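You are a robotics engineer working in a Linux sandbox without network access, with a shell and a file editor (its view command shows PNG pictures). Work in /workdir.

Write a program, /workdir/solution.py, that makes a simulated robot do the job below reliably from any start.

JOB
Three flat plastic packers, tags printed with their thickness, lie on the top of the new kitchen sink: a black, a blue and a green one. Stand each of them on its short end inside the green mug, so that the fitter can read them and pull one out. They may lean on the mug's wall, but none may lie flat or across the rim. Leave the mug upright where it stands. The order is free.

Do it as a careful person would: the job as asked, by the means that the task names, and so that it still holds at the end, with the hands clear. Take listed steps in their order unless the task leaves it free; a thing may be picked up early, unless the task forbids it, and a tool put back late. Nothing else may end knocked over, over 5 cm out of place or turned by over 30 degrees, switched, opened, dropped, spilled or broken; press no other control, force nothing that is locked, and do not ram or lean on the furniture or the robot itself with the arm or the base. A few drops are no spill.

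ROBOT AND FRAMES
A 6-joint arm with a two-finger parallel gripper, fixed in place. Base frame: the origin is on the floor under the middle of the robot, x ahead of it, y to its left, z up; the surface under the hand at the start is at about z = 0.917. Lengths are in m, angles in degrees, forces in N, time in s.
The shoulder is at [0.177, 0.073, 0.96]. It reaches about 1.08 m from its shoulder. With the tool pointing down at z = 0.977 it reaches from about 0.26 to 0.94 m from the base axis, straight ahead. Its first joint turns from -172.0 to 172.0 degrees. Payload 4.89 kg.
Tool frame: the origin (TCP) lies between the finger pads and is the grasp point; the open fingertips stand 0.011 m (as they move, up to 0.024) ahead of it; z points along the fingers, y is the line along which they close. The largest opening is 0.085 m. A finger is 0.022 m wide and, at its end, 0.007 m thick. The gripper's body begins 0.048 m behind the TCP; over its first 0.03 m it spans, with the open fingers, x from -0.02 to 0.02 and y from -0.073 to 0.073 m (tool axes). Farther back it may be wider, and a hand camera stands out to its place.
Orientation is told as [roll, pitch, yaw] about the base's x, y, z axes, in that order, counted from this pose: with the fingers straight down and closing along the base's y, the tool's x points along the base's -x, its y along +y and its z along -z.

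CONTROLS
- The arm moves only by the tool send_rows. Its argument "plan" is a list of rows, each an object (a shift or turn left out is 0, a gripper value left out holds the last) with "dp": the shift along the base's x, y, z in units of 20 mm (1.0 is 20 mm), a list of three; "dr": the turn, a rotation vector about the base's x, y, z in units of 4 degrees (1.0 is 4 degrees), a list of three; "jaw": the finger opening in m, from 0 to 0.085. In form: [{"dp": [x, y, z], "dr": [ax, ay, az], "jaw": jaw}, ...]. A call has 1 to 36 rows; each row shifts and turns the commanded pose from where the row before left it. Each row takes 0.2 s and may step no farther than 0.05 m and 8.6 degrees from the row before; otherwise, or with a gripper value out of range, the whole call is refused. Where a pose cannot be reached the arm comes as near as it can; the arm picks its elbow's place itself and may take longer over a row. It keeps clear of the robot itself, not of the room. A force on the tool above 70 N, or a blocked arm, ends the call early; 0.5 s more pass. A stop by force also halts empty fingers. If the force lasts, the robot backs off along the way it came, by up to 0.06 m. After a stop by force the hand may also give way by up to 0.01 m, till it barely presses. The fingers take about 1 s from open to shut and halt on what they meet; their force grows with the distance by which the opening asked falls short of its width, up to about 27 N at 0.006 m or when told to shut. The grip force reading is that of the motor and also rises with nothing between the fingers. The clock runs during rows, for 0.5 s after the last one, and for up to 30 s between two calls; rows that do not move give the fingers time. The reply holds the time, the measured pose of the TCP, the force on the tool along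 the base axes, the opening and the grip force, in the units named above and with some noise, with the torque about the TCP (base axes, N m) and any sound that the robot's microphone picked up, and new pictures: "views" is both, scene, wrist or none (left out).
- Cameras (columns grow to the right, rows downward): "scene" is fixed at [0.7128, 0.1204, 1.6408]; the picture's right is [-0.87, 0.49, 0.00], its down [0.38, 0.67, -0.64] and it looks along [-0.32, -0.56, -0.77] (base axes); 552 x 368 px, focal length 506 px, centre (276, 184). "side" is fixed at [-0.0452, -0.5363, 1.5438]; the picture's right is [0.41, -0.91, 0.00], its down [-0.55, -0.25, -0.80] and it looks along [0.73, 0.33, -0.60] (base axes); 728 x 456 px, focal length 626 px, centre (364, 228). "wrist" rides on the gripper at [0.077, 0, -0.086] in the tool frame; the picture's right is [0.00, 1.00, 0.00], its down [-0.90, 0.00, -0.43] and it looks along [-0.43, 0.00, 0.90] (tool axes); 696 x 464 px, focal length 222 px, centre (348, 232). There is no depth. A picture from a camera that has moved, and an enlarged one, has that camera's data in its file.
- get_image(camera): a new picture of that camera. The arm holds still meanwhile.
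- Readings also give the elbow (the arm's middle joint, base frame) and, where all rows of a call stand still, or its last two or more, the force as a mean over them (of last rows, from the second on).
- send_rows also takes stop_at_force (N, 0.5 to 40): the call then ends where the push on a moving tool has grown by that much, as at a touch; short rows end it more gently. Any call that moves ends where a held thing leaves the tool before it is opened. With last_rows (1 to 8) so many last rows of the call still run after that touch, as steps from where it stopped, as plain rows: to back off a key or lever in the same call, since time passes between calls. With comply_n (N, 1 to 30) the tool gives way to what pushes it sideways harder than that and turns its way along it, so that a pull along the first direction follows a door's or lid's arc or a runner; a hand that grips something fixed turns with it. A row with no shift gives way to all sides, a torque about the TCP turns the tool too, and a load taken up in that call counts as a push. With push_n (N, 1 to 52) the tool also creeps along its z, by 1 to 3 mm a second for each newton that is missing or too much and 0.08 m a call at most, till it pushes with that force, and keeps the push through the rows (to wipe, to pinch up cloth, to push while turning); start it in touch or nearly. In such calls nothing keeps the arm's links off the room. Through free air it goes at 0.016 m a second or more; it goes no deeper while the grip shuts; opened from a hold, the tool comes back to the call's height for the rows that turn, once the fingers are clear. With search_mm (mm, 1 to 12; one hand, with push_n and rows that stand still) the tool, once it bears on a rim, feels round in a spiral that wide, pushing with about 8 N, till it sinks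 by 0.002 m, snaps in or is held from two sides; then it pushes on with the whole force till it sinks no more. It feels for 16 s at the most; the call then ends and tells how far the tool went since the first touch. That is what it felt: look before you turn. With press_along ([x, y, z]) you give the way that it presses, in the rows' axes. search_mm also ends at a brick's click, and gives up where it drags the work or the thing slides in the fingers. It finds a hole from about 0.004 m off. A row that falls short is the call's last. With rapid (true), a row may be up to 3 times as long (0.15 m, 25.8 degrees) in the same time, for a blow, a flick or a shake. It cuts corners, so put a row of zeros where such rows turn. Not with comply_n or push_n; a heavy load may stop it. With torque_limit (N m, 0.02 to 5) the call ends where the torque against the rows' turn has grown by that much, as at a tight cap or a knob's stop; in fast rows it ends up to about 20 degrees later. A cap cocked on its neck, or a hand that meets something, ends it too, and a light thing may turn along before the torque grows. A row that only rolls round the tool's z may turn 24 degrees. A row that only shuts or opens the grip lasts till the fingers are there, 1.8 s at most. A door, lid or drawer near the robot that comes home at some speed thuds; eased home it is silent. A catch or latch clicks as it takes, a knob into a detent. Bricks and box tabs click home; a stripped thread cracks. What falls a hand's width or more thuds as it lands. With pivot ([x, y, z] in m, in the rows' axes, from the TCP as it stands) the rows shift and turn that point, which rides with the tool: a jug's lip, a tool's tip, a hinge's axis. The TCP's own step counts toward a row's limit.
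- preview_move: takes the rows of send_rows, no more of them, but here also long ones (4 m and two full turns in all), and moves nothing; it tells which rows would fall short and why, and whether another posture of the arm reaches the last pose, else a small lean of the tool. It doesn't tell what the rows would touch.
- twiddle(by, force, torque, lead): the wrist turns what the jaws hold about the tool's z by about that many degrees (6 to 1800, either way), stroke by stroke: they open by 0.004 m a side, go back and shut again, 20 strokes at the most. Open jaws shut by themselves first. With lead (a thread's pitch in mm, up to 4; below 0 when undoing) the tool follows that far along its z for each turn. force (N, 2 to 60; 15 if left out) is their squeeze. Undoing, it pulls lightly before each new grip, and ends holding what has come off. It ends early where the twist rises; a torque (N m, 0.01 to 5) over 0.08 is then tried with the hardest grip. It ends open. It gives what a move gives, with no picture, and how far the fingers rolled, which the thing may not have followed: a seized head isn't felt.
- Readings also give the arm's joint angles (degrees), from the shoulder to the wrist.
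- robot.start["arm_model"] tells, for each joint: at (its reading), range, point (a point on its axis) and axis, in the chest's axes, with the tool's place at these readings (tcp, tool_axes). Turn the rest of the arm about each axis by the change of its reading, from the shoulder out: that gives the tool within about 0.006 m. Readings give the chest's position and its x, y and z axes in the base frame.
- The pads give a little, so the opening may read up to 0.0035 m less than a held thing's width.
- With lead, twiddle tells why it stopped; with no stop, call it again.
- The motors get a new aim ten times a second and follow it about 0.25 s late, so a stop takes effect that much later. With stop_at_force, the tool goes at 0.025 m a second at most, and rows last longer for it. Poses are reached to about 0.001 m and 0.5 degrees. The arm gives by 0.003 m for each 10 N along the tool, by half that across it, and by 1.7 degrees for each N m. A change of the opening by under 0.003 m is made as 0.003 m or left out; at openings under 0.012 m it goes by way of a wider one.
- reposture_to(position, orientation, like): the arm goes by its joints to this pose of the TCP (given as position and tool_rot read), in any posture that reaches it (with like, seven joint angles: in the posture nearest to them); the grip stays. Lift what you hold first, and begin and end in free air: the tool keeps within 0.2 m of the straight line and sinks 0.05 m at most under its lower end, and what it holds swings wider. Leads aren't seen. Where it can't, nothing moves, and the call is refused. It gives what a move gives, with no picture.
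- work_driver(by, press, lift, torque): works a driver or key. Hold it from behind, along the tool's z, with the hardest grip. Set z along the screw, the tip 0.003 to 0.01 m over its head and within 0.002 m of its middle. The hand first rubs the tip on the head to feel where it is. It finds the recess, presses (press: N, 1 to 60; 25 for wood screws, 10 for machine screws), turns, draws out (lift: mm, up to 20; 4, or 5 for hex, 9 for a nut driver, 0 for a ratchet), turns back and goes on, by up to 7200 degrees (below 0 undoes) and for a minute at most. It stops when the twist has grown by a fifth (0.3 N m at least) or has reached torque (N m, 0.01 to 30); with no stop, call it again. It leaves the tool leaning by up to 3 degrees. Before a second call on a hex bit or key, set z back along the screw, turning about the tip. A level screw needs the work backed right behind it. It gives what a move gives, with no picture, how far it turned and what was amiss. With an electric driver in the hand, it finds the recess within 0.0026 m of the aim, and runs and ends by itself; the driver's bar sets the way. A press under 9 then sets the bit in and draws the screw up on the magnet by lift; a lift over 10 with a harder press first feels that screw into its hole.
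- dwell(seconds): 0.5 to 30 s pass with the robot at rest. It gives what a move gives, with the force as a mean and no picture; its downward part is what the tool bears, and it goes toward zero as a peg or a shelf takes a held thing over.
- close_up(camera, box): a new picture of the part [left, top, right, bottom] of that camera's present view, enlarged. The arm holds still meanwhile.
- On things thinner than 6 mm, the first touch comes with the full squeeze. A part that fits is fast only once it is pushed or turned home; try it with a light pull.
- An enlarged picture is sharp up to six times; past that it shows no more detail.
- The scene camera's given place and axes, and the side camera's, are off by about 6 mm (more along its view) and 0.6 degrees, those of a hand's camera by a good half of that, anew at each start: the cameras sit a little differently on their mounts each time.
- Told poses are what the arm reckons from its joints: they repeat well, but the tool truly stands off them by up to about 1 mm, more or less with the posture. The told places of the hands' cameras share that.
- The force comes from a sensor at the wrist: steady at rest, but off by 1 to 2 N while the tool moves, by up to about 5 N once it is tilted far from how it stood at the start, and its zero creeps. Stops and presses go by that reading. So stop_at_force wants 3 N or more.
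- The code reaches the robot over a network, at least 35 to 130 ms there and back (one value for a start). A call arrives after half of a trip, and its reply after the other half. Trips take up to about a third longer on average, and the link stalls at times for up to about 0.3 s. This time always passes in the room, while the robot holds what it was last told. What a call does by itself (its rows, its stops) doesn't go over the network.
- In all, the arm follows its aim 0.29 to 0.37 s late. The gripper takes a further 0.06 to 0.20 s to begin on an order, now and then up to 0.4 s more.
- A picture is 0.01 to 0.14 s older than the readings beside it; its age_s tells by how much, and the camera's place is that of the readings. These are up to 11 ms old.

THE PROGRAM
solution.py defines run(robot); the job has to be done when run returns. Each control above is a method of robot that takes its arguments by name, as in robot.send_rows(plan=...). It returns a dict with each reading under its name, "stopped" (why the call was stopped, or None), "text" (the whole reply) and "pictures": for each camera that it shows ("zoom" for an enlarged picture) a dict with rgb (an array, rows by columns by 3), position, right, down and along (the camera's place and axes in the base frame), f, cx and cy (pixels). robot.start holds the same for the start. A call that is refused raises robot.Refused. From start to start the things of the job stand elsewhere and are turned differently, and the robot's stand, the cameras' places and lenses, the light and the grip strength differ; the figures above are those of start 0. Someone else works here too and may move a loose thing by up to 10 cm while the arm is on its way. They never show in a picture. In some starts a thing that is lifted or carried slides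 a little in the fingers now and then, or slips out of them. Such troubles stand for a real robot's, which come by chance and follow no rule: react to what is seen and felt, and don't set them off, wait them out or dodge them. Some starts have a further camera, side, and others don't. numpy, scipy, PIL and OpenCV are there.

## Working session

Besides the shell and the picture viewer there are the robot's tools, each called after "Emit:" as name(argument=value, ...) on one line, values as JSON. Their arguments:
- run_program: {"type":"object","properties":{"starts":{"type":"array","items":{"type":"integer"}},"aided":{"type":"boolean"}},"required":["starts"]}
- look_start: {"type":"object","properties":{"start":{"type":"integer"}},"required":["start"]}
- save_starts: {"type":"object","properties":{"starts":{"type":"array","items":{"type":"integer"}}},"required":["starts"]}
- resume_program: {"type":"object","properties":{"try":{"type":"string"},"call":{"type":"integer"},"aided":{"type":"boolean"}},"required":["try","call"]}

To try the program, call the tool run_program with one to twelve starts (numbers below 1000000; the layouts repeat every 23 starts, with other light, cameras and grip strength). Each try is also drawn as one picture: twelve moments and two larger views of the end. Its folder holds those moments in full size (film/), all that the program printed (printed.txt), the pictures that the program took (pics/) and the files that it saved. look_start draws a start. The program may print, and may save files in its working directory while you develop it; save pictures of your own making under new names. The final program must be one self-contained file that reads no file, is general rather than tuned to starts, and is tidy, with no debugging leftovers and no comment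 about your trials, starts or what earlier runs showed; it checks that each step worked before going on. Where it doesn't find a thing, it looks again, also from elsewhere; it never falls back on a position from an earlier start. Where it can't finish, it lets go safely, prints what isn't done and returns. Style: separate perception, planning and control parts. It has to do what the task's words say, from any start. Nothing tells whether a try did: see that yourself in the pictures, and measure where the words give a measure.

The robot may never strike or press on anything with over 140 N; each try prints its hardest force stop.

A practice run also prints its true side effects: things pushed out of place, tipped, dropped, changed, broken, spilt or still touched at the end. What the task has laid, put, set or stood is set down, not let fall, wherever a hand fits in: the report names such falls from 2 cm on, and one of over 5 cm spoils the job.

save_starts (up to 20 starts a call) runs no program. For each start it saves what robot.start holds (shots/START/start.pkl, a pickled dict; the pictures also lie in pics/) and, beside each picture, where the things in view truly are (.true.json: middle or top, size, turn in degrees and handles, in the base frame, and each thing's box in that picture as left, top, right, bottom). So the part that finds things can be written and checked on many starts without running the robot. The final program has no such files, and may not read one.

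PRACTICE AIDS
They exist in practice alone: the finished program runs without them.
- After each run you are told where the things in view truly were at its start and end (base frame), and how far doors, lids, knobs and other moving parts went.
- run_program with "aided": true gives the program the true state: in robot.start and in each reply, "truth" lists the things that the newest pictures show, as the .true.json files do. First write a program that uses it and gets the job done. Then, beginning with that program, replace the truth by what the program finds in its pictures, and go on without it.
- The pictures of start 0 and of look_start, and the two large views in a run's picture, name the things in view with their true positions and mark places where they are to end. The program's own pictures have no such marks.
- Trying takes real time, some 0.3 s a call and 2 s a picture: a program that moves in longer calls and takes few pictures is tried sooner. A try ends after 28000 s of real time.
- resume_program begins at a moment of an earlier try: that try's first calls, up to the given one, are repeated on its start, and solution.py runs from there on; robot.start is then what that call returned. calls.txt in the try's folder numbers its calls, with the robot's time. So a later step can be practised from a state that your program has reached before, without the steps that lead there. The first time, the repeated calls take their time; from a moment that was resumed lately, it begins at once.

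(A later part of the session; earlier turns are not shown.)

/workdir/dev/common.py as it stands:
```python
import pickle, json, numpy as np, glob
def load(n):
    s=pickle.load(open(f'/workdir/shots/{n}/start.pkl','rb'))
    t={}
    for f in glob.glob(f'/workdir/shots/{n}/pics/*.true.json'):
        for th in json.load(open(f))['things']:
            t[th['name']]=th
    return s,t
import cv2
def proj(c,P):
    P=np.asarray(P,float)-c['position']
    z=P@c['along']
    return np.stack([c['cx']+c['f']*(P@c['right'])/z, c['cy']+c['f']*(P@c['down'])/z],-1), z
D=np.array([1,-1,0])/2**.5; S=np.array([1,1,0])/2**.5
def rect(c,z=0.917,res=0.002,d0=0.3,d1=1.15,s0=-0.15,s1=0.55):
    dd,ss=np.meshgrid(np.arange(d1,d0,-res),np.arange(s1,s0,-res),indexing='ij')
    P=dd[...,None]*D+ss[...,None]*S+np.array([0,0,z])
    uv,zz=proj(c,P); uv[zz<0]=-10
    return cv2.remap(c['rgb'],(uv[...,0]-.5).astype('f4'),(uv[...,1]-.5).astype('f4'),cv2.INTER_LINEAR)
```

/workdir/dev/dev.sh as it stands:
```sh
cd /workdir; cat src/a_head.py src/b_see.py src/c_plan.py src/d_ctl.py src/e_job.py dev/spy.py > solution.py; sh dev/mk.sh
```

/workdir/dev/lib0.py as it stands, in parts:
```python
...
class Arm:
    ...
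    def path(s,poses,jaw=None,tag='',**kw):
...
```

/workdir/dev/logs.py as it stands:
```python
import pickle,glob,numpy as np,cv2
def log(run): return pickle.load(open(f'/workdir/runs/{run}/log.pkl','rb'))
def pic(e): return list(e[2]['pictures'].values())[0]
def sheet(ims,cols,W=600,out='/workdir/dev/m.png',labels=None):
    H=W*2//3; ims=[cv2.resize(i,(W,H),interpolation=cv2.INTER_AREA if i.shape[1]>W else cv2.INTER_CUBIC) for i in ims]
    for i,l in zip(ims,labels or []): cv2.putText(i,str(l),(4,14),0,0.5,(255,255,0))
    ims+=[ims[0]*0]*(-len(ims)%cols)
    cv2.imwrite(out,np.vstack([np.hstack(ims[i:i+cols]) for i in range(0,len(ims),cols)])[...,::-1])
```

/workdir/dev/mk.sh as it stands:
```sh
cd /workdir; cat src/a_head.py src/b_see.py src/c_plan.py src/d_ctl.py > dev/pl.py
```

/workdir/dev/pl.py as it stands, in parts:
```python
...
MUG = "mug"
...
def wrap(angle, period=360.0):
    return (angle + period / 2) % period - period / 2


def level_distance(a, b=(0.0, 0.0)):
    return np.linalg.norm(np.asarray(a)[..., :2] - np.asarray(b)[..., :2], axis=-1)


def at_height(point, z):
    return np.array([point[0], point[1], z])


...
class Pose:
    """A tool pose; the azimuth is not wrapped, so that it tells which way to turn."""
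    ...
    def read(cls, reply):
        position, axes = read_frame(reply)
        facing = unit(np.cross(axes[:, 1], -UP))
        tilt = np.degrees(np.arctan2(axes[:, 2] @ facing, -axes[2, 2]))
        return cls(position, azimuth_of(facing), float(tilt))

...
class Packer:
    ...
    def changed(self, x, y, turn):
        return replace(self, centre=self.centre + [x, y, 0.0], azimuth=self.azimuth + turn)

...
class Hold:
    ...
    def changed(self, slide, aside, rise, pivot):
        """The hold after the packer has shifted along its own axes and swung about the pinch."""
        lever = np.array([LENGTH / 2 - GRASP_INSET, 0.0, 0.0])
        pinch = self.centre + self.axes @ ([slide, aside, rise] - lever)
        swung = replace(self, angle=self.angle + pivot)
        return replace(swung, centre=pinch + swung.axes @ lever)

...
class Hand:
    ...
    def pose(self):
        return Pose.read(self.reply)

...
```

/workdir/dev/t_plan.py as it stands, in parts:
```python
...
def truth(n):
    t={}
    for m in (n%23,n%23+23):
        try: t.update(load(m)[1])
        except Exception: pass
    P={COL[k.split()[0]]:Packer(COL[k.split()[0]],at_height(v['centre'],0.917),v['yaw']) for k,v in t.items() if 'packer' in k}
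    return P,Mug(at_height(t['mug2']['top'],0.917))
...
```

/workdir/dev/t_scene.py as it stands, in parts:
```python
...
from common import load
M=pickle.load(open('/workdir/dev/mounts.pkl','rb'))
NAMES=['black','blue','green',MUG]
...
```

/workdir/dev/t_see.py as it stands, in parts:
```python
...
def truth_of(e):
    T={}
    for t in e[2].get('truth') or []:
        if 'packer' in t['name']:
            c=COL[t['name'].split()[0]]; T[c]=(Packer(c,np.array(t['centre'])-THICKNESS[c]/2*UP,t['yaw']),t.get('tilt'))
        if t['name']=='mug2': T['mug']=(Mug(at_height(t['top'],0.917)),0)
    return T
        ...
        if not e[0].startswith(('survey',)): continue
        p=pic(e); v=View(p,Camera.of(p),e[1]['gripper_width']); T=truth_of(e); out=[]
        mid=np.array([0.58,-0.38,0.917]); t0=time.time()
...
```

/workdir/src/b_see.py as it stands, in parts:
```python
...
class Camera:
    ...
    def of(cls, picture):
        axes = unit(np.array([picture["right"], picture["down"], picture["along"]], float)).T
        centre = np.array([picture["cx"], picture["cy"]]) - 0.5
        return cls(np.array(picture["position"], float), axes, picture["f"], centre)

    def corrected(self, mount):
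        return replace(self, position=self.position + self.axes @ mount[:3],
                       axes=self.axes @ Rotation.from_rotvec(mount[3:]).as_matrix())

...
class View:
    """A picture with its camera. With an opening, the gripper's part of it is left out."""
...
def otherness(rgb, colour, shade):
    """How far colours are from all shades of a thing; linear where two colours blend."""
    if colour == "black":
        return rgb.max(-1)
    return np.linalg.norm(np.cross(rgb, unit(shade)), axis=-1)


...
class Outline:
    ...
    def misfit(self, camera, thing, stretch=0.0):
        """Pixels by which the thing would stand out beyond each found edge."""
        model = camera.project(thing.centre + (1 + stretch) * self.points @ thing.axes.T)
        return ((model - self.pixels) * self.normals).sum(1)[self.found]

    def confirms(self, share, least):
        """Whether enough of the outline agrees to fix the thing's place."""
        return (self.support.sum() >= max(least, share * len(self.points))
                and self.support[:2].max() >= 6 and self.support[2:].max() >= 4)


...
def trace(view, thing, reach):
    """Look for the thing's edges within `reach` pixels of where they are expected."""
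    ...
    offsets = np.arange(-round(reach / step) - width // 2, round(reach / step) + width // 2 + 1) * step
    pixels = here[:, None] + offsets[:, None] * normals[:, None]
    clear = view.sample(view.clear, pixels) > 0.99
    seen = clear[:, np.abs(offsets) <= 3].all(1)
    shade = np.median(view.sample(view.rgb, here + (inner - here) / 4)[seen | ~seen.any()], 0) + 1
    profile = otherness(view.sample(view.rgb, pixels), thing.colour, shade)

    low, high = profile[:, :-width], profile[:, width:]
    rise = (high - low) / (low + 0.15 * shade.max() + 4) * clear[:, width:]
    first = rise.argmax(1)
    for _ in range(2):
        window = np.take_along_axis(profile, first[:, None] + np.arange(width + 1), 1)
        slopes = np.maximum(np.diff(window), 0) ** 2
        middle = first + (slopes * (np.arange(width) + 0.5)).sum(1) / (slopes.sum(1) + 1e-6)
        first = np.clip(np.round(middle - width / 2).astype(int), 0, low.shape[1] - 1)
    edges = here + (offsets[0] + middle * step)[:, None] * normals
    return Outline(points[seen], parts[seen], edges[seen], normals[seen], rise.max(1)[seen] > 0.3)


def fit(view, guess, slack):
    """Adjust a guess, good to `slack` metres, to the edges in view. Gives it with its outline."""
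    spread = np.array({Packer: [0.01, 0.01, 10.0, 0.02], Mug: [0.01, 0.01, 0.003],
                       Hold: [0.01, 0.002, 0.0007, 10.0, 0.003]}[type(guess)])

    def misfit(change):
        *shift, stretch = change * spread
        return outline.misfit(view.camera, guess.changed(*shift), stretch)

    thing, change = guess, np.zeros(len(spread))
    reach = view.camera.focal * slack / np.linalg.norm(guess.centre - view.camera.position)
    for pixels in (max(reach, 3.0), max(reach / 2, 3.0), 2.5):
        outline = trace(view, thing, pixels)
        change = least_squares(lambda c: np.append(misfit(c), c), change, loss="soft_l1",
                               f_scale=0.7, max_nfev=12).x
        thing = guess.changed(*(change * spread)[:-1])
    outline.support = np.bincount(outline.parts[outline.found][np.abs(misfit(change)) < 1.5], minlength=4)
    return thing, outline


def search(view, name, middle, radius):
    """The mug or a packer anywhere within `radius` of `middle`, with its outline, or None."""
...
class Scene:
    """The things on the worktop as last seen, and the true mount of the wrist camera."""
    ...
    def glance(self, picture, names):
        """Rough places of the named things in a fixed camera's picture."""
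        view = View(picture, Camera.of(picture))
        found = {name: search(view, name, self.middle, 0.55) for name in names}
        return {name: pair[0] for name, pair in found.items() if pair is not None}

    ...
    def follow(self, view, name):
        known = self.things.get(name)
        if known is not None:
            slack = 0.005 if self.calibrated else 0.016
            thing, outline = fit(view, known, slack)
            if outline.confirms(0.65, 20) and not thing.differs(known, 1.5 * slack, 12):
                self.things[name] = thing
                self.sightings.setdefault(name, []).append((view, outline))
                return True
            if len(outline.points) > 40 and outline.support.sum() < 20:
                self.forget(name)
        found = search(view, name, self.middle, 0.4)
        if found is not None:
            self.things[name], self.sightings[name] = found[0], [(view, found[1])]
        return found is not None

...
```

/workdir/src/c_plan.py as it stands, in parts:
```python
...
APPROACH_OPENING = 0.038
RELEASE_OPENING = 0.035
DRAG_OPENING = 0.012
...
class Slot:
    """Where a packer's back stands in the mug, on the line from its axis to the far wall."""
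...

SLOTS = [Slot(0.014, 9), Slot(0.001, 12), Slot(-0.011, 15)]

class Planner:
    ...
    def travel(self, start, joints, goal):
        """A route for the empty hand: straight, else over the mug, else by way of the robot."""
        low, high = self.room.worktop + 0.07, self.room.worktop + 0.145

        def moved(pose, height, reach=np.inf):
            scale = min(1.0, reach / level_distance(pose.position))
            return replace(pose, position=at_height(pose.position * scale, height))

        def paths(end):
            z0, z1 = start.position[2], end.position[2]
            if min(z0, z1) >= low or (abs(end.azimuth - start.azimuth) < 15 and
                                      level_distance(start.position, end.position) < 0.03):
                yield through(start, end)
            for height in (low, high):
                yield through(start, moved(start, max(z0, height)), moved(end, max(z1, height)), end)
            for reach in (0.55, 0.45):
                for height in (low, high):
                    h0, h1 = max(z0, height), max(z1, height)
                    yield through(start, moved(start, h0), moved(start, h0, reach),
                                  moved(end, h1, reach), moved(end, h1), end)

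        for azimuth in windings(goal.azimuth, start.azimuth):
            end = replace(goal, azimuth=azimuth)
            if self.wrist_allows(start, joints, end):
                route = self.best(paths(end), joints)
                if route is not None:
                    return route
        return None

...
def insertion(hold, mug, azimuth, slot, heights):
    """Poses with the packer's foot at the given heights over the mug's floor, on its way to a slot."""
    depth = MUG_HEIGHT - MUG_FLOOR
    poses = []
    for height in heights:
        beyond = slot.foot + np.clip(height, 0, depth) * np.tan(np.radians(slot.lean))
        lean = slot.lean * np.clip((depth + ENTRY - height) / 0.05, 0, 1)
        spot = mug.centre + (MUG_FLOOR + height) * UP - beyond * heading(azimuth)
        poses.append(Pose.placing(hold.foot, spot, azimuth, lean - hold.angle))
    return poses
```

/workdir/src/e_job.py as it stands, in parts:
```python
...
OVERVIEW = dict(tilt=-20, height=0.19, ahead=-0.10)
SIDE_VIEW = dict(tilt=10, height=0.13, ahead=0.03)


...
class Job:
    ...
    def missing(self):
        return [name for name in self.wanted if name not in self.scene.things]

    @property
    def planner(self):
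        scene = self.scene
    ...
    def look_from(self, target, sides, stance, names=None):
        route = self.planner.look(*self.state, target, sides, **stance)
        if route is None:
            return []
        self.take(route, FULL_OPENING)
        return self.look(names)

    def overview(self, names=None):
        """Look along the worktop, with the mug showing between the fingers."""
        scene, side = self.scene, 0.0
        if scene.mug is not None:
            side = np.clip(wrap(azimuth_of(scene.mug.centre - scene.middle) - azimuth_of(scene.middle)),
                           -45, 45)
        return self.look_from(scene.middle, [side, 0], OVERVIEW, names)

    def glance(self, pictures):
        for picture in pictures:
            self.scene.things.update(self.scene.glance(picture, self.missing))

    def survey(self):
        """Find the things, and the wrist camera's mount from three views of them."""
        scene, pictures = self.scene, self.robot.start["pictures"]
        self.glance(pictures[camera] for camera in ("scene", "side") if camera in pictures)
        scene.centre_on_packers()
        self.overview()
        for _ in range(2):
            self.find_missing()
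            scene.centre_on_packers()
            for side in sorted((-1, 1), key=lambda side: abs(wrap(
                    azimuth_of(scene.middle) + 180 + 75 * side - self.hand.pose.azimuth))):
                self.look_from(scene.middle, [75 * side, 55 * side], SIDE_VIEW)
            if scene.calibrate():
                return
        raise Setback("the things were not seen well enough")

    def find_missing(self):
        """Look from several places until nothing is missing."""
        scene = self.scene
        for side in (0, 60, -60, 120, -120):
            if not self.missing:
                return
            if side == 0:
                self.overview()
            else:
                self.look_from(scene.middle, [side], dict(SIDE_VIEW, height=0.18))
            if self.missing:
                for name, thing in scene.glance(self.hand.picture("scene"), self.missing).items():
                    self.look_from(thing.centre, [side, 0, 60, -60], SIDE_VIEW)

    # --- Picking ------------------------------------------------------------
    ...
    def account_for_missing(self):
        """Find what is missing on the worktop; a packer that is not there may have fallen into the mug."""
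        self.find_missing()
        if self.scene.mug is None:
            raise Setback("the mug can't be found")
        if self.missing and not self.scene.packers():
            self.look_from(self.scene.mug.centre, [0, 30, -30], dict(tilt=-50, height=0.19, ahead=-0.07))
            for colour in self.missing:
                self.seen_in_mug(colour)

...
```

View /workdir/runs/006_start0/film.png

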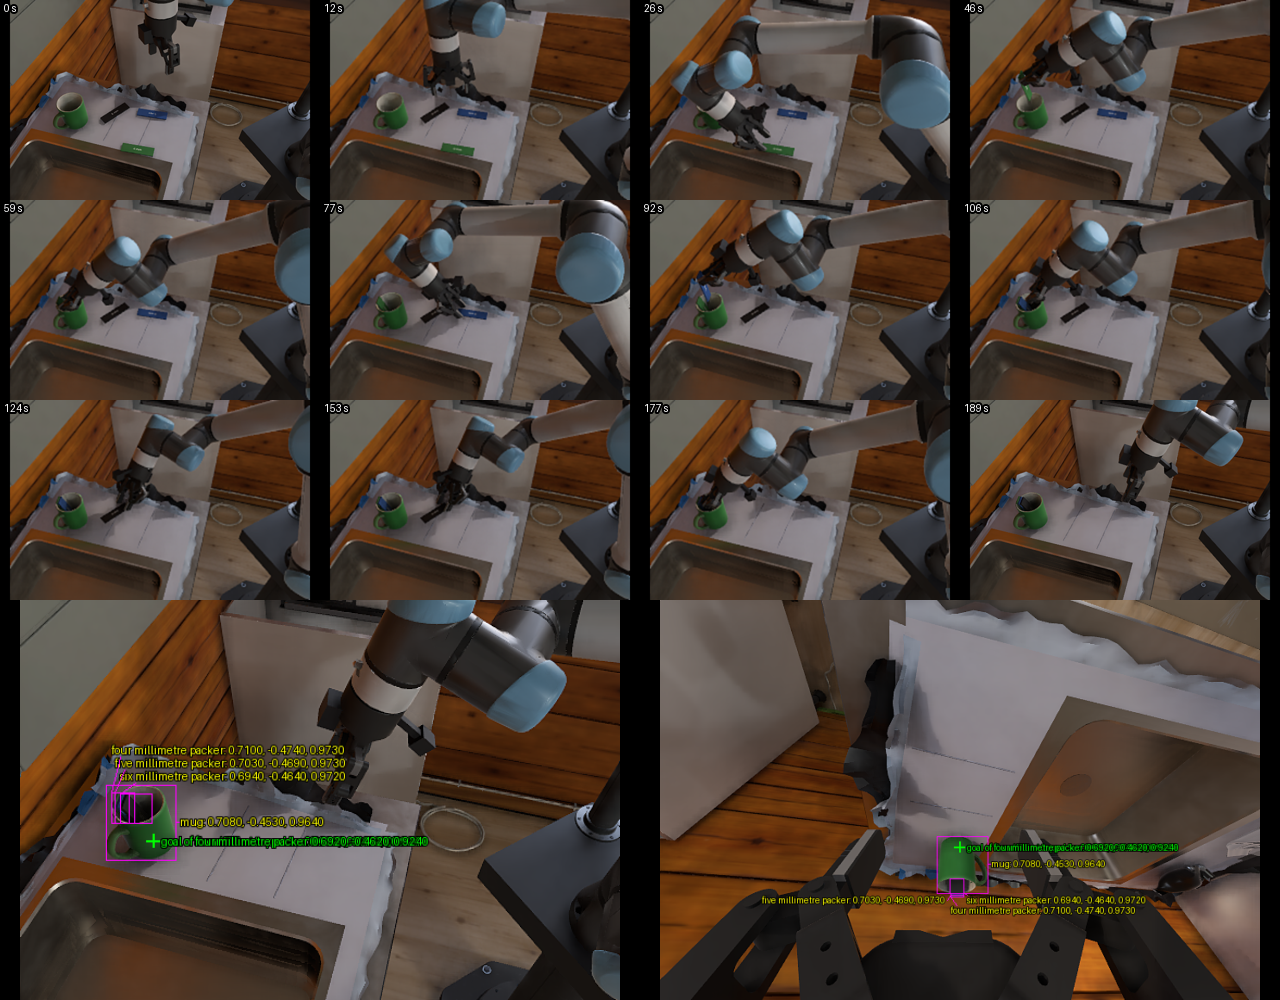

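```bash
cd /workdir/dev; cat > v.py <<'E'
from logs import *
L=log('006_start0'); L6=log('006_start6')
ims=[pic(L[6])['rgb'],pic(L6[6])['rgb'],pic(L6[9])['rgb']]+[(255*(pic(L[i])['rgb'][100:340,170:530]/255)**0.6).astype('u1') for i in (15,16,19)]
sheet(ims,3)
E
python3 v.py; python3 - <<'E'
import sys; sys.path.insert(0,'/workdir/dev')
from logs import *
for e in log('006_start0'):
    print(e[0][-22:],[(t['centre'],t['yaw']) for t in e[2]['truth'] if t['name']=='mug'])
E
```

```text
verview/look_from/look [([0.707, -0.453, 0.964], 27.0)]
survey/look_from/look [([0.707, -0.453, 0.964], 27.0)]
survey/look_from/look [([0.707, -0.453, 0.964], 27.0)]
pick/still_there/look [([0.707, -0.453, 0.964], 27.0)]
pick/still_there/look [([0.707, -0.453, 0.964], 27.0)]
pick/check_hold [([0.707, -0.453, 0.964], 27.0)]
carry/check_hold [([0.707, -0.453, 0.964], 27.0)]
carry/check_hold [([0.707, -0.453, 0.964], 27.0)]
stand/seen_in_mug [([0.708, -0.453, 0.964], 30.0)]
pick/still_there/look [([0.708, -0.453, 0.964], 30.0)]
pick/still_there/look [([0.708, -0.453, 0.964], 30.0)]
pick/check_hold [([0.708, -0.453, 0.964], 30.0)]
carry/check_hold [([0.708, -0.453, 0.964], 30.0)]
carry/check_hold [([0.708, -0.453, 0.964], 30.0)]
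stand/seen_in_mug [([0.708, -0.453, 0.964], 30.0)]
pick/still_there/look [([0.708, -0.453, 0.964], 30.0)]
pick/still_there/look [([0.708, -0.453, 0.964], 30.0)]
verview/look_from/look [([0.708, -0.453, 0.964], 30.0)]
pick/still_there/look [([0.708, -0.453, 0.964], 30.0)]
pick/still_there/look [([0.708, -0.453, 0.964], 30.0)]
pick/check_hold [([0.708, -0.453, 0.964], 30.0)]
carry/check_hold [([0.708, -0.453, 0.964], 30.0)]
carry/check_hold [([0.708, -0.453, 0.964], 30.0)]
stand/seen_in_mug [([0.708, -0.453, 0.964], 30.0)]
verview/look_from/look [([0.708, -0.453, 0.964], 30.0)]
```

View /workdir/dev/m.png

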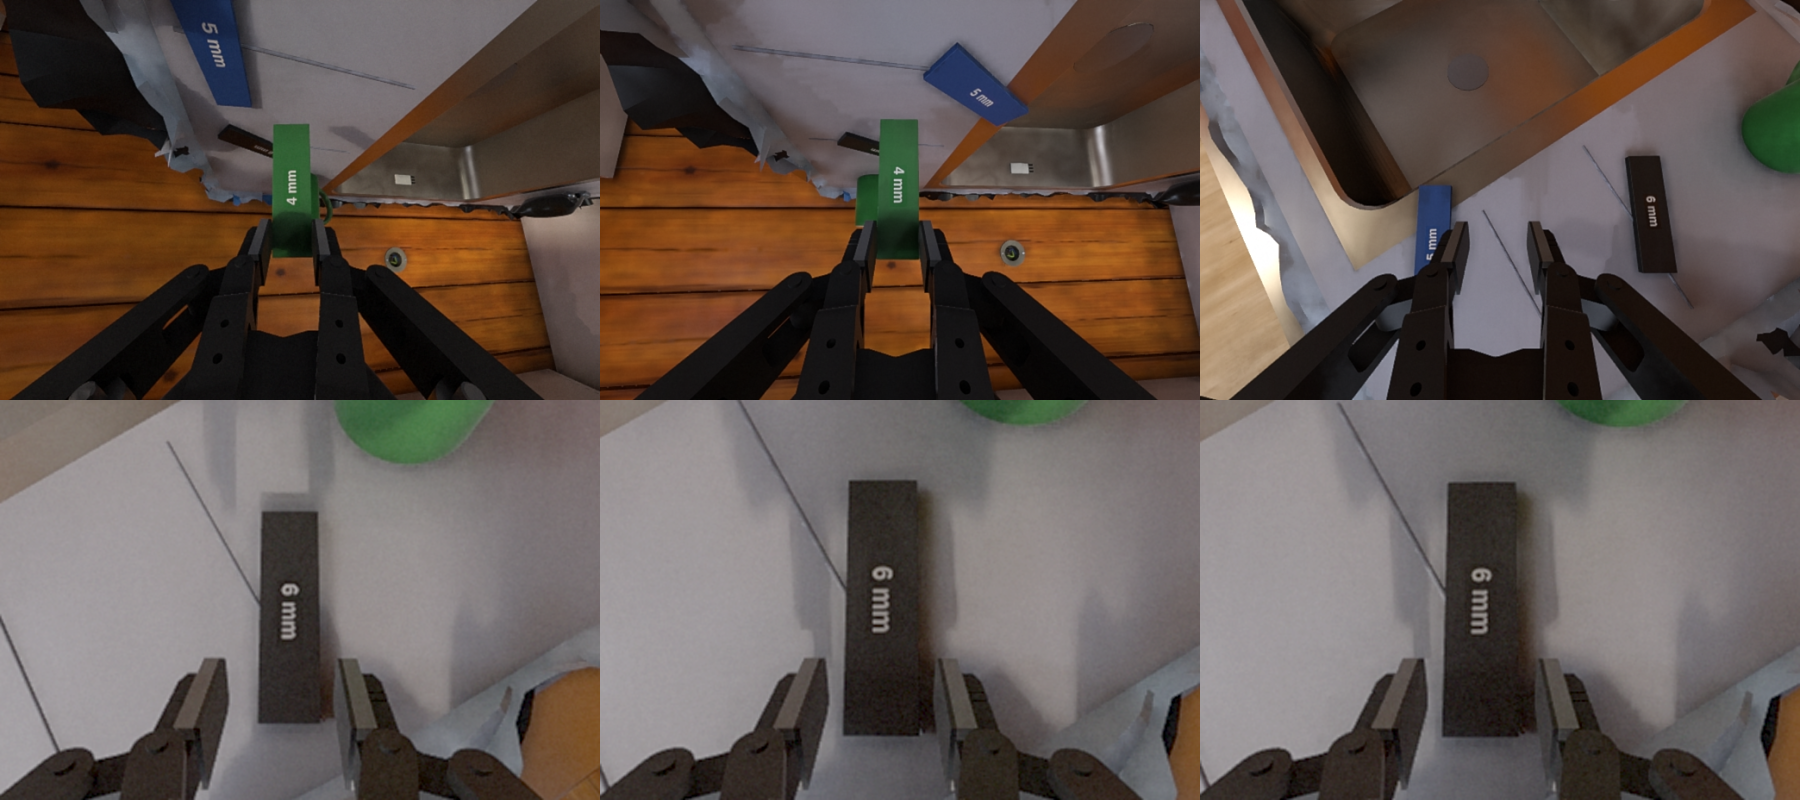

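```bash
cd /workdir; cat > dev/t_track.py <<'E'
import sys; sys.path.insert(0,'/workdir/dev')
from t_see import *
M=pickle.load(open('/workdir/dev/mounts.pkl','rb'))
rng=np.random.default_rng(0); R={}
for r in sorted(os.listdir('/workdir/runs')):
    if not os.path.exists(f'/workdir/runs/{r}/log.pkl'): continue
    m=M[r] if r in M else pickle.load(open(f'/workdir/runs/{r}/mount.pkl','rb'))
    for k,e in enumerate(log(r)):
        if not (e[0].startswith(('hover','near')) or 'still_there' in e[0]): continue
        v=View(pic(e),Camera.of(pic(e)).corrected(m),e[1]['gripper_width']); T=truth_of(e); pose=Pose.read(e[1])
        for c in T:
            t=T[c][0]
            if c=='mug' or abs(t.centre[2]-0.917)>0.002: continue
            loc=(t.centre-pose.position)@pose.axes
            if abs(loc[1])>0.005 or abs(wrap(t.azimuth-pose.azimuth,180))>10: continue
            t=replace(t,centre=at_height(t.centre,0.917))
            f,ol=fit(v,t.changed(*rng.normal(0,[0.0015,0.0015,1])),0.005)
            R.setdefault(c,[]).append((ol.support.sum()/len(ol.points),level_distance(f.centre,t.centre)*1e3,abs(f.azimuth-t.azimuth),r,k,ol.support))
for c,v in R.items():
    a=np.array([x[:3] for x in v]); print(c,len(a),'share',np.percentile(a[:,0],[0,5,20,50]).round(2),'err',np.percentile(a[:,1],[50,90,100]).round(1),'az',np.percentile(a[:,2],[50,90,100]).round(1),[x[3:] for x in v if x[0]<0.7])
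E
python3 dev/t_track.py
python3 - <<'E'
s=open('/workdir/src/b_see.py').read()
s=s.replace('''    for pixels in (max(reach, 3.0), max(reach / 2, 3.0), 2.5):
        outline = trace(view, thing, pixels)
        change = least_squares(lambda c: np.append(misfit(c), c), change, loss="soft_l1",
                               f_scale=0.7, max_nfev=12).x''','''    for pixels, loss in ((max(reach, 3.0), "soft_l1"), (max(reach / 2, 3.0), "cauchy"), (2.0, "cauchy")):
        outline = trace(view, thing, pixels)
        change = least_squares(lambda c: np.append(misfit(c), c), change, loss=loss,
                               f_scale=0.7, max_nfev=20).x''')
s=s.replace("rise.max(1)[seen] > 0.3","rise.max(1)[seen] > 0.2")
open('/workdir/src/b_see.py','w').write(s)
E
sh dev/mk.sh; python3 dev/t_track.py
```

```text
green 30 share [0.93 0.95 0.98 1.  ] err [0.7 1.4 1.8] az [0.3 0.5 0.7] []
blue 22 share [0.96 0.98 0.98 1.  ] err [0.5 1.6 1.8] az [0.2 0.4 0.6] []
black 20 share [0.57 0.66 0.78 0.96] err [0.8 2.2 2.4] az [0.3 1.3 3.2] [('005_start13', 17, array([11,  5,  8,  8])), ('006_start0', 16, array([9, 5, 8, 8])), ('006_start0', 19, array([4, 5, 8, 8]))]
green 30 share [0.92 0.95 0.98 1.  ] err [0.7 1.5 1.8] az [0.3 0.6 0.7] []
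blue 22 share [0.98 0.98 1.   1.  ] err [0.5 1.5 1.8] az [0.2 0.4 0.7] []
black 20 share [0.63 0.74 0.85 0.97] err [0.8 1.9 2.8] az [0.2 0.5 3.3] [('006_start0', 16, array([10,  3,  8,  8]))]
```

```bash
cd /workdir; python3 - <<'E'
s=open('/workdir/src/b_see.py').read()
s=s.replace("        return rgb.max(-1)\n","        return np.maximum(rgb.max(-1) - shade.max(), 0)\n")
s=s.replace("(low + 0.15 * shade.max() + 4)","(low + 0.1 * shade.max() + 6)").replace("rise.max(1)[seen] > 0.2","rise.max(1)[seen] > 0.3")
open('/workdir/src/b_see.py','w').write(s)
E
sh dev/mk.sh; python3 dev/t_track.py
cat > dev/t_shots.py <<'E'
import sys; sys.path.insert(0,'/workdir/dev')
from t_plan import *
for n in range(int(sys.argv[1]),int(sys.argv[2])):
    st,_=load(n); P,mug=truth(n); P[MUG]=mug; sc=Scene(st); o=''
    for cam in ('scene','side'):
        if cam in st['pictures']:
            F=sc.glance(st['pictures'][cam],list(P)); o+=' %s:'%cam+' '.join('%s=%s'%(k[2],'%.0f'%(1e3*level_distance(F[k].centre,P[k].centre)) if k in F else '--') for k in sorted(P))
    print(n,o)
E
(python3 dev/t_shots.py 0 20 > /tmp/a.txt & python3 dev/t_shots.py 20 40 > /tmp/b.txt; wait); paste /tmp/a.txt /tmp/b.txt | column -t -s$'\t'
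```

```text
green 30 share [0.92 0.95 0.98 1.  ] err [0.7 1.5 1.8] az [0.3 0.6 0.7] []
blue 22 share [0.98 0.98 1.   1.  ] err [0.5 1.5 1.8] az [0.2 0.4 0.7] []
black 20 share [0.71 0.77 0.86 0.92] err [0.7 1.9 2.1] az [0.2 0.3 0.5] []bash: column: command not found
```

```bash
cd /workdir; paste /tmp/a.txt /tmp/b.txt
```

```text
0  scene:a=5 u=7 e=8 g=2 side:a=6 u=5 e=6 g=10	20  scene:a=5 u=3 e=2 g=5 side:a=4 u=4 e=5 g=7
1  scene:a=17 u=17 e=19 g=20 side:a=2 u=2 e=3 g=5	21  scene:a=13 u=14 e=14 g=12 side:a=3 u=4 e=3 g=5
2  scene:a=2 u=2 e=3 g=3 side:a=16 u=16 e=15 g=19	22  scene:a=12 u=11 e=11 g=11 side:a=5 u=5 e=5 g=3
3  scene:a=4 u=3 e=5 g=4 side:a=7 u=7 e=7 g=--	23  scene:a=20 u=19 e=20 g=21 side:a=7 u=6 e=5 g=7
4  scene:a=25 u=26 e=23 g=26 side:a=14 u=-- e=13 g=--	24  scene:a=20 u=21 e=22 g=25 side:a=3 u=3 e=3 g=4
5  scene:a=2 u=-- e=1 g=6 side:a=1 u=-- e=1 g=1	25  scene:a=13 u=12 e=12 g=14 side:a=2 u=1 e=1 g=--
6  scene:a=7 u=7 e=8 g=5 side:a=2 u=2 e=3 g=1	26  scene:a=20 u=22 e=19 g=21 side:a=4 u=4 e=4 g=2
7  scene:a=21 u=17 e=15 g=22 side:a=5 u=5 e=5 g=--	27  scene:a=23 u=25 e=23 g=26 side:a=5 u=6 e=5 g=7
8  scene:a=11 u=11 e=12 g=12 side:a=7 u=6 e=7 g=--	28  scene:a=12 u=11 e=12 g=11 side:a=6 u=10 e=7 g=9
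9  scene:a=24 u=23 e=25 g=-- side:a=9 u=9 e=9 g=--	29  scene:a=13 u=14 e=12 g=10 side:a=6 u=6 e=6 g=6
10  scene:a=3 u=4 e=4 g=3 side:a=3 u=2 e=2 g=--	30  scene:a=10 u=8 e=7 g=12 side:a=13 u=10 e=8 g=12
11  scene:a=16 u=17 e=17 g=15 side:a=9 u=9 e=9 g=10	31  scene:a=14 u=13 e=12 g=18 side:a=7 u=9 e=8 g=6
12  scene:a=11 u=11 e=9 g=-- side:a=6 u=6 e=-- g=--	32  scene:a=12 u=12 e=12 g=15 side:a=12 u=12 e=11 g=--
13  scene:a=11 u=10 e=10 g=14 side:a=10 u=-- e=9 g=--	33  scene:a=12 u=9 e=8 g=8 side:a=8 u=7 e=7 g=--
14  scene:a=11 u=10 e=10 g=15 side:a=9 u=10 e=9 g=--	34  scene:a=12 u=11 e=14 g=12 side:a=9 u=10 e=10 g=7
15  scene:a=11 u=-- e=9 g=-- side:a=2 u=-- e=3 g=--	35  scene:a=14 u=15 e=15 g=16 side:a=7 u=7 e=7 g=--
16  scene:a=9 u=10 e=10 g=7 side:a=5 u=5 e=4 g=4	36  scene:a=14 u=12 e=11 g=12 side:a=-- u=-- e=6 g=--
17  scene:a=4 u=3 e=5 g=4 side:a=4 u=4 e=4 g=--	37  scene:a=16 u=16 e=14 g=14 side:a=10 u=10 e=10 g=11
18  scene:a=8 u=8 e=7 g=8 side:a=-- u=-- e=-- g=9	38  scene:a=10 u=11 e=9 g=-- side:a=5 u=5 e=6 g=--
19  scene:a=3 u=4 e=4 g=2 side:a=11 u=11 e=10 g=15	39  scene:a=12 u=12 e=12 g=11 side:a=3 u=4 e=3 g=2
```

```bash
cd /workdir; python3 - <<'E'
p=open('src/c_plan.py').read()
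p=p.replace("SLOTS = [Slot(0.014, 9), Slot(0.001, 12), Slot(-0.011, 15)]","SLOTS = [Slot(0.012, 7), Slot(0.000, 10), Slot(-0.012, 14)]")
p=p.replace("RELEASE_OPENING = 0.035","RELEASE_OPENING = 0.034")
p=p.replace('''        low, high = self.room.worktop + 0.07, self.room.worktop + 0.145
''','''        heights = [self.room.worktop + 0.07, self.room.worktop + 0.145]
        if self.room.mug is None:
            heights.reverse()
''')
p=p.replace("if min(z0, z1) >= low or (abs(end.azimuth - start.azimuth) < 15 and\n                                      level_distance","if min(z0, z1) >= heights[0] or (abs(end.azimuth - start.azimuth) < 15 and\n                                             level_distance")
p=p.replace("for height in (low, high):","for height in heights:")
open('src/c_plan.py','w').write(p)
j=open('src/e_job.py').read()
j=j.replace("if name not in self.scene.things]\n\n    @property\n    def planner","if name not in self.scene.sightings]\n\n    @property\n    def planner")
j=j.replace('''    def glance(self, pictures):
        for picture in pictures:
            self.scene.things.update(self.scene.glance(picture, self.missing))

''','')
j=j.replace('''        self.glance(pictures[camera] for camera in ("scene", "side") if camera in pictures)
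''','''        for camera in ("scene", "side"):
            if camera in pictures:
                scene.things.update(scene.glance(pictures[camera], set(self.wanted) - set(scene.things)))
''')
j=j.replace('''        self.overview()
        for _ in range(2):''','''        for _ in range(2):''')
j=j.replace('''                    self.look_from(thing.centre, [side, 0, 60, -60], SIDE_VIEW)
''','''                    if name in self.missing:
                        self.look_from(thing.centre, [side, 0, 60, -60],
                                       MUG_VIEW if name == MUG else SIDE_VIEW)
''')
j=j.replace("dict(tilt=-50, height=0.19, ahead=-0.07)","MUG_VIEW").replace("SIDE_VIEW = dict(tilt=10, height=0.13, ahead=0.03)\n","SIDE_VIEW = dict(tilt=10, height=0.14, ahead=0.03)\nMUG_VIEW = dict(tilt=-50, height=0.19, ahead=-0.07)\n")
open('src/e_job.py','w').write(j)
s=open('src/b_see.py').read()
s=s.replace("outline.confirms(0.65, 20) and not thing","outline.confirms(0.6, 20) and not thing")
open('src/b_see.py','w').write(s)
E
sh dev/dev.sh; python3 -c "import solution"
cat > dev/sum.py <<'E'
import sys,glob,re,pickle,os,numpy as np
for r in sorted(glob.glob('/workdir/runs/%s_*'%sys.argv[1]),key=lambda r:int(r.split('start')[1])):
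    if not os.path.exists(r+'/log.txt'): continue
    t=open(r+'/log.txt').read().split('\n'); print('==',r.split('/')[-1])
    for l in t:
        if l.startswith('>>>') and 'All three' not in l: print('  ',l[:200])
        elif 'HOLD' in l:
            m=re.search(r'\] ([-\d.]+)',l); e=re.search(r'err \[(.*?)\]',l)
            if 'KEPT' in l or abs(float(m[1])-55)>3.5 or (e and np.abs(np.array(e[1].split(),float)).max()>3): print('  ',l.strip())
        elif 'SEE' in l:
            if any(float(x)>6 for x in re.findall(r' e([\d.]+)',l)) and t.index(l)>10: print('  ',t.index(l),l.strip()[:200])
        elif 'stopped' in l and 'changed by as much' not in l or 'sound' in l or 'heard' in l: print('  ',l[:260])
E
```

```text
(no output)
```

Emit:
run_program(starts=[1,10,5,7,8,9,11,14,15,20], aided=true)

```text
start 1: the program ran to its end; ended at 218 s after 99 calls; force stops 0; side effects: none; picture: runs/007_start1/film.png
truly, at the start (base frame, m): six millimetre packer middle [0.552, -0.522, 0.92], turned -124.0 degrees; mug2 top [0.663, -0.43, 0.924], turned -23.0 degrees; five millimetre packer middle [0.46, -0.358, 0.919], turned -36.0 degrees; four millimetre packer middle [0.518, -0.297, 0.919], turned 137.0 degrees
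truly, at the end (base frame, m): six millimetre packer middle [0.665, -0.434, 0.972], turned 152.0 degrees; mug2 top [0.663, -0.43, 0.924], turned -23.0 degrees; five millimetre packer middle [0.672, -0.437, 0.972], turned 152.0 degrees; four millimetre packer middle [0.681, -0.44, 0.973], turned -28.0 degrees; mug middle [0.679, -0.438, 0.964], turned -23.0 degrees
218.1 All three packers stand in the mug.

start 10: the program ran to its end; ended at 200 s after 92 calls; force stops 0; side effects: none; picture: runs/007_start10/film.png
truly, at the start (base frame, m): six millimetre packer middle [0.665, -0.472, 0.92], turned 169.0 degrees; mug2 top [0.633, -0.589, 0.924], turned 124.0 degrees; five millimetre packer middle [0.523, -0.429, 0.919], turned 30.0 degrees; four millimetre packer middle [0.417, -0.365, 0.919], turned -34.0 degrees
truly, at the end (base frame, m): six millimetre packer middle [0.636, -0.591, 0.972], turned -42.0 degrees; mug2 top [0.633, -0.589, 0.924], turned 124.0 degrees; five millimetre packer middle [0.643, -0.597, 0.973], turned -42.0 degrees; four millimetre packer middle [0.647, -0.602, 0.973], turned -42.0 degrees; mug middle [0.623, -0.574, 0.964], turned 124.0 degrees
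199.5 All three packers stand in the mug.

start 5: the program ran to its end; ended at 280 s after 106 calls; force stops 0; side effects: none; picture: runs/007_start5/film.png
truly, at the start (base frame, m): six millimetre packer middle [0.574, -0.413, 0.92], turned -43.0 degrees; mug2 top [0.654, -0.515, 0.924], turned -102.0 degrees; five millimetre packer middle [0.714, -0.399, 0.919], turned 119.0 degrees; four millimetre packer middle [0.595, -0.344, 0.919], turned 140.0 degrees
truly, at the end (base frame, m): six millimetre packer middle [0.656, -0.516, 0.972], turned 147.0 degrees; mug2 top [0.654, -0.515, 0.924], turned -102.0 degrees; five millimetre packer middle [0.663, -0.521, 0.972], turned -34.0 degrees; four millimetre packer middle [0.672, -0.522, 0.973], turned -26.0 degrees; mug middle [0.65, -0.533, 0.964], turned -102.0 degrees
200.0 Setback with the black packer: it does not show in the mug
221.0 Setback with the black packer: the hand can't get at it
226.7 Setback with the black packer: the hand can't get at it
231.7 Setback with the black packer: the hand can't get at it
236.5 Setback with the black packer: the hand can't get at it
241.5 Setback with the black packer: the hand can't get at it
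246.4 Setback with the black packer: the hand can't get at it
251.4 Setback with the black packer: the hand can't get at it
256.3 Setback with the black packer: the hand can't get at it
261.1 Setback with the black packer: the hand can't get at it
266.0 Setback with the black packer: the hand can't get at it
270.9 Setback with the black packer: the hand can't get at it
275.5 Setback with the black packer: the hand can't get at it
280.0 Not standing in the mug: black

start 7: the program ran to its end; ended at 213 s after 97 calls; force stops 0; side effects: none; picture: runs/007_start7/film.png
truly, at the start (base frame, m): six millimetre packer middle [0.758, -0.43, 0.92], turned -73.0 degrees; mug2 top [0.592, -0.503, 0.924], turned -59.0 degrees; five millimetre packer middle [0.569, -0.31, 0.919], turned 47.0 degrees; four millimetre packer middle [0.46, -0.298, 0.919], turned 158.0 degrees; mug middle [0.601, -0.518, 0.964], turned -59.0 degrees
truly, at the end (base frame, m): six millimetre packer middle [0.595, -0.505, 0.972], turned 142.0 degrees; mug2 top [0.592, -0.503, 0.924], turned -59.0 degrees; five millimetre packer middle [0.602, -0.511, 0.972], turned 142.0 degrees; four millimetre packer middle [0.607, -0.515, 0.973], turned 142.0 degrees; mug middle [0.601, -0.518, 0.964], turned -59.0 degrees
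105.1 Setback with the blue packer: it is not where it was
212.5 All three packers stand in the mug.

start 8: the program ran to its end; ended at 276 s after 140 calls; force stops 0; side effects: none; picture: runs/007_start8/film.png
truly, at the start (base frame, m): six millimetre packer middle [0.645, -0.407, 0.92], turned 130.0 degrees; mug2 top [0.763, -0.501, 0.924], turned -111.0 degrees; five millimetre packer middle [0.579, -0.267, 0.919], turned -86.0 degrees; four millimetre packer middle [0.479, -0.25, 0.919], turned -145.0 degrees
truly, at the end (base frame, m): six millimetre packer middle [0.766, -0.502, 0.972], turned 147.0 degrees; mug2 top [0.763, -0.501, 0.924], turned -111.0 degrees; five millimetre packer middle [0.775, -0.507, 0.972], turned -33.0 degrees; four millimetre packer middle [0.78, -0.511, 0.973], turned 147.0 degrees; mug middle [0.757, -0.518, 0.964], turned -111.0 degrees
145.5 Setback with the black packer: the fingers did not get a square hold
195.5 Setback with the black packer: stopped in row 9: the held thing left the tool; the commanded pose is now the measured one
220.4 Setback with the black packer: stopped in row 7: the held thing left the tool; the commanded pose is now the measured one
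275.4 All three packers stand in the mug.

start 9: the program ran to its end; ended at 184 s after 85 calls; force stops 0; side effects: none; picture: runs/007_start9/film.png
truly, at the start (base frame, m): six millimetre packer middle [0.572, -0.384, 0.92], turned -66.0 degrees; mug2 top [0.706, -0.454, 0.924], turned -75.0 degrees; five millimetre packer middle [0.518, -0.307, 0.919], turned 55.0 degrees; four millimetre packer middle [0.497, -0.409, 0.919], turned 136.0 degrees
truly, at the end (base frame, m): six millimetre packer middle [0.709, -0.455, 0.972], turned 147.0 degrees; mug2 top [0.706, -0.454, 0.924], turned -75.0 degrees; five millimetre packer middle [0.716, -0.46, 0.972], turned 147.0 degrees; four millimetre packer middle [0.722, -0.465, 0.973], turned -33.0 degrees; mug middle [0.71, -0.471, 0.964], turned -75.0 degrees
29.4 Setback with the green packer: it is not where it was
184.1 All three packers stand in the mug.

start 11: the program ran to its end; ended at 271 s after 133 calls; force stops 0; side effects: none; picture: runs/007_start11/film.png
truly, at the start (base frame, m): six millimetre packer middle [0.484, -0.328, 0.92], turned -46.0 degrees; mug2 top [0.608, -0.438, 0.924], turned -151.0 degrees; five millimetre packer middle [0.538, -0.242, 0.919], turned 3.0 degrees; four millimetre packer middle [0.385, -0.282, 0.919], turned 134.0 degrees
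truly, at the end (base frame, m): six millimetre packer middle [0.612, -0.441, 0.972], turned 144.0 degrees; mug2 top [0.608, -0.438, 0.924], turned -151.0 degrees; five millimetre packer middle [0.619, -0.445, 0.972], turned 145.0 degrees; four millimetre packer middle [0.624, -0.449, 0.973], turned 145.0 degrees; mug middle [0.593, -0.447, 0.964], turned -151.0 degrees
40.5 Setback with the green packer: stopped in row 5: the held thing left the tool; the commanded pose is now the measured one
67.9 Setback with the green packer: stopped in row 10: the held thing left the tool; the commanded pose is now the measured one
105.4 Setback with the green packer: stopped in row 7: the held thing left the tool; the commanded pose is now the measured one
271.2 All three packers stand in the mug.

start 14: the program ran to its end; ended at 475 s after 221 calls; force stops 0; side effects: none; picture: runs/007_start14/film.png
truly, at the start (base frame, m): six millimetre packer middle [0.595, -0.392, 0.92], turned 42.0 degrees; five millimetre packer middle [0.554, -0.315, 0.919], turned -47.0 degrees; four millimetre packer middle [0.438, -0.292, 0.919], turned -73.0 degrees
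truly, at the end (base frame, m): six millimetre packer middle [0.704, -0.524, 0.971], turned -36.0 degrees; mug2 top [0.702, -0.522, 0.924], turned -26.0 degrees; five millimetre packer middle [0.713, -0.529, 0.972], turned 144.0 degrees; four millimetre packer middle [0.718, -0.534, 0.973], turned -36.0 degrees; mug middle [0.718, -0.53, 0.964], turned -26.0 degrees
41.8 Setback with the green packer: stopped in row 6: the held thing left the tool; the commanded pose is now the measured one
114.1 Setback with the blue packer: stopped in row 14: the held thing left the tool; the commanded pose is now the measured one
128.3 Setback with the blue packer: it is not where it was
151.9 Setback with the blue packer: the fingers did not get a square hold
159.6 Setback with the black packer: it is not where it was
210.9 Setback with the black packer: it is not where it was
302.3 Setback with the blue packer: it slipped out of the fingers
415.8 Setback with the black packer: it does not show in the mug
475.1 All three packers stand in the mug.

start 15: the program ran to its end; ended at 195 s after 87 calls; force stops 0; side effects: none; picture: runs/007_start15/film.png
truly, at the start (base frame, m): six millimetre packer middle [0.571, -0.383, 0.92], turned 174.0 degrees; mug2 top [0.8, -0.504, 0.924], turned -145.0 degrees; five millimetre packer middle [0.606, -0.491, 0.919], turned -134.0 degrees; four millimetre packer middle [0.466, -0.322, 0.919], turned 164.0 degrees
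truly, at the end (base frame, m): six millimetre packer middle [0.802, -0.506, 0.972], turned 147.0 degrees; mug2 top [0.8, -0.504, 0.924], turned -145.0 degrees; five millimetre packer middle [0.811, -0.51, 0.972], turned 147.0 degrees; four millimetre packer middle [0.816, -0.515, 0.973], turned 146.0 degrees; mug middle [0.785, -0.514, 0.964], turned -145.0 degrees
30.5 Setback with the green packer: it is not where it was
195.2 All three packers stand in the mug.

start 20: the program ran to its end; ended at 171 s after 84 calls; force stops 0; side effects: none; picture: runs/007_start20/film.png
truly, at the start (base frame, m): six millimetre packer middle [0.654, -0.36, 0.92], turned -135.0 degrees; mug2 top [0.646, -0.519, 0.924], turned 60.0 degrees; five millimetre packer middle [0.514, -0.357, 0.919], turned 55.0 degrees; four millimetre packer middle [0.44, -0.273, 0.919], turned 161.0 degrees; mug middle [0.655, -0.504, 0.964], turned 60.0 degrees
truly, at the end (base frame, m): six millimetre packer middle [0.649, -0.521, 0.972], turned 141.0 degrees; mug2 top [0.646, -0.519, 0.924], turned 60.0 degrees; five millimetre packer middle [0.656, -0.527, 0.972], turned -38.0 degrees; four millimetre packer middle [0.663, -0.531, 0.973], turned 142.0 degrees; mug middle [0.655, -0.504, 0.964], turned 60.0 degrees
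23.4 Setback with the green packer: it is not where it was
171.0 All three packers stand in the mug.
```

```bash
cd /workdir; python3 dev/sum.py 007 | cut -c1-260
```

```text
== 007_start1
   27 SEE mug[ 0.6566 -0.4282] e6.7
   61 SEE mug[ 0.6569 -0.4282] e6.4
   113 SEE mug[ 0.6571 -0.4284] e6.1
== 007_start5
   HOLD KEPT [20.9  0.  45.8] 55.1 err [ 1.6  2.5 -0.3] tilt 0 vs 0.2
   HOLD KEPT [20.9  0.  45.8] 55.1 err [-2.2 -1.9 -0.1] tilt 90 vs 90.1
   HOLD KEPT [20.9  0.  45.8] 55.1 err [-2.2 -2.  -0.4] tilt 90 vs 89.9
   >>> Setback with the black packer: it does not show in the mug
   123 SEE mug[ 0.6528 -0.5139] e1.6; black[ 1.0046 -0.4013]49.5 e366.9
   >>> Setback with the black packer: the hand can't get at it
   >>> Setback with the black packer: the hand can't get at it
   >>> Setback with the black packer: the hand can't get at it
   >>> Setback with the black packer: the hand can't get at it
   >>> Setback with the black packer: the hand can't get at it
   >>> Setback with the black packer: the hand can't get at it
   >>> Setback with the black packer: the hand can't get at it
   >>> Setback with the black packer: the hand can't get at it
   >>> Setback with the black packer: the hand can't get at it
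   >>> Setback with the black packer: the hand can't get at it
   >>> Setback with the black packer: the hand can't get at it
   >>> Setback with the black packer: the hand can't get at it
   >>> Not standing in the mug: black
== 007_start7
   >>> Setback with the blue packer: it is not where it was
== 007_start8
   >>> Setback with the black packer: the fingers did not get a square hold
   HOLD  [25.4 -0.5 40.4] 65.2 err [-0.5  0.1  0.7] tilt 0 vs 0.4
   95 carry send_ 19 195.5 [0.5748, -0.3145, 1.0156] [-0.3, -11.4, -32.9] F [0.6, -0.3, -0.3] w 0.0204 0.0 stopped in row 9: the held thing left the tool; the commanded pose is now the measured one 
   >>> Setback with the black packer: stopped in row 9: the held thing left the tool; the commanded pose is now the measured one
   111 carry send_ 18 220.4 [0.5832, -0.3206, 1.0098] [-0.2, 5.2, -31.9] F [0.8, 0.2, -1.0] w 0.0204 0.1 stopped in row 7: the held thing left the tool; the commanded pose is now the measured one 
   >>> Setback with the black packer: stopped in row 7: the held thing left the tool; the commanded pose is now the measured one
== 007_start9
   >>> Setback with the green packer: it is not where it was
== 007_start10
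== 007_start11
   19 carry send_ 18 40.5 [0.4617, -0.3055, 1.0053] [-0.2, 12.6, -39.5] F [0.0, -0.6, -0.4] w 0.0199 0.0 stopped in row 5: the held thing left the tool; the commanded pose is now the measured one 
   >>> Setback with the green packer: stopped in row 5: the held thing left the tool; the commanded pose is now the measured one
   35 carry send_ 36 67.9 [0.4461, -0.2873, 1.0184] [0.1, -0.1, 172.5] F [0.1, 0.0, 0.1] w 0.0199 0.1 stopped in row 10: the held thing left the tool; the commanded pose is now the measured one 
   >>> Setback with the green packer: stopped in row 10: the held thing left the tool; the commanded pose is now the measured one
   53 carry send_ 14 105.4 [0.4888, -0.3189, 1.1247] [-0.5, -55.7, -35.2] F [1.5, 0.6, 0.3] w 0.0199 0.1 stopped in row 7: the held thing left the tool; the commanded pose is now the measured one ['heard: thud']
   >>> Setback with the green packer: stopped in row 7: the held thing left the tool; the commanded pose is now the measured one
   HOLD  [17.  -0.8 50.5] 47.4 err [ 1.  -1.6  0.8] tilt 95 vs 96.3
   HOLD  [20.3 -0.7 53.7] 47.6 err [ 0.8 -0.9  0.6] tilt 89 vs 89.9
== 007_start14
   19 carry send_ 20 41.8 [0.5061, -0.3407, 0.9992] [0.0, 16.1, -53.6] F [-0.1, 0.5, -0.6] w 0.02 0.1 stopped in row 6: the held thing left the tool; the commanded pose is now the measured one 
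   >>> Setback with the green packer: stopped in row 6: the held thing left the tool; the commanded pose is now the measured one
   59 carry send_ 18 114.1 [0.5189, -0.3264, 1.0402] [0.2, -34.9, -36.6] F [0.0, 1.6, 1.4] w 0.02 0.0 stopped in row 14: the held thing left the tool; the commanded pose is now the measured one 
   >>> Setback with the blue packer: stopped in row 14: the held thing left the tool; the commanded pose is now the measured one
   >>> Setback with the blue packer: it is not where it was
   >>> Setback with the blue packer: the fingers did not get a square hold
   >>> Setback with the black packer: it is not where it was
   122 SEE mug[ 0.6997 -0.5185] e4.2; blue[ 0.6092 -0.351 ]137.5 e6.9; black:LOST
   135 SEE mug(old)[ 0.6997 -0.5185] e4.2; blue[ 0.6059 -0.3495]136.8 e3.2; black[ 0.3797 -0.3692]124.4 e218.5
   >>> Setback with the black packer: it is not where it was
   147 SEE mug[ 0.6996 -0.5185] e4.2; blue[ 0.6092 -0.351 ]137.4 e6.9; black:LOST
   142 pick send_ 5 302.3 [0.5292, -0.3019, 0.968] [0.0, 35.0, 119.6] F [0.1, 1.4, 1.3] w 0.02 0.0 stopped in row 5: the held thing left the tool; the commanded pose is now the measured one 
   >>> Setback with the blue packer: it slipped out of the fingers
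   HOLD  [22.3  1.3 44.5] 58.7 err [-1.  -0.1 -1.3] tilt 4 vs 3.7
   >>> Setback with the black packer: it does not show in the mug
== 007_start15
   >>> Setback with the green packer: it is not where it was
== 007_start20
   >>> Setback with the green packer: it is not where it was
```

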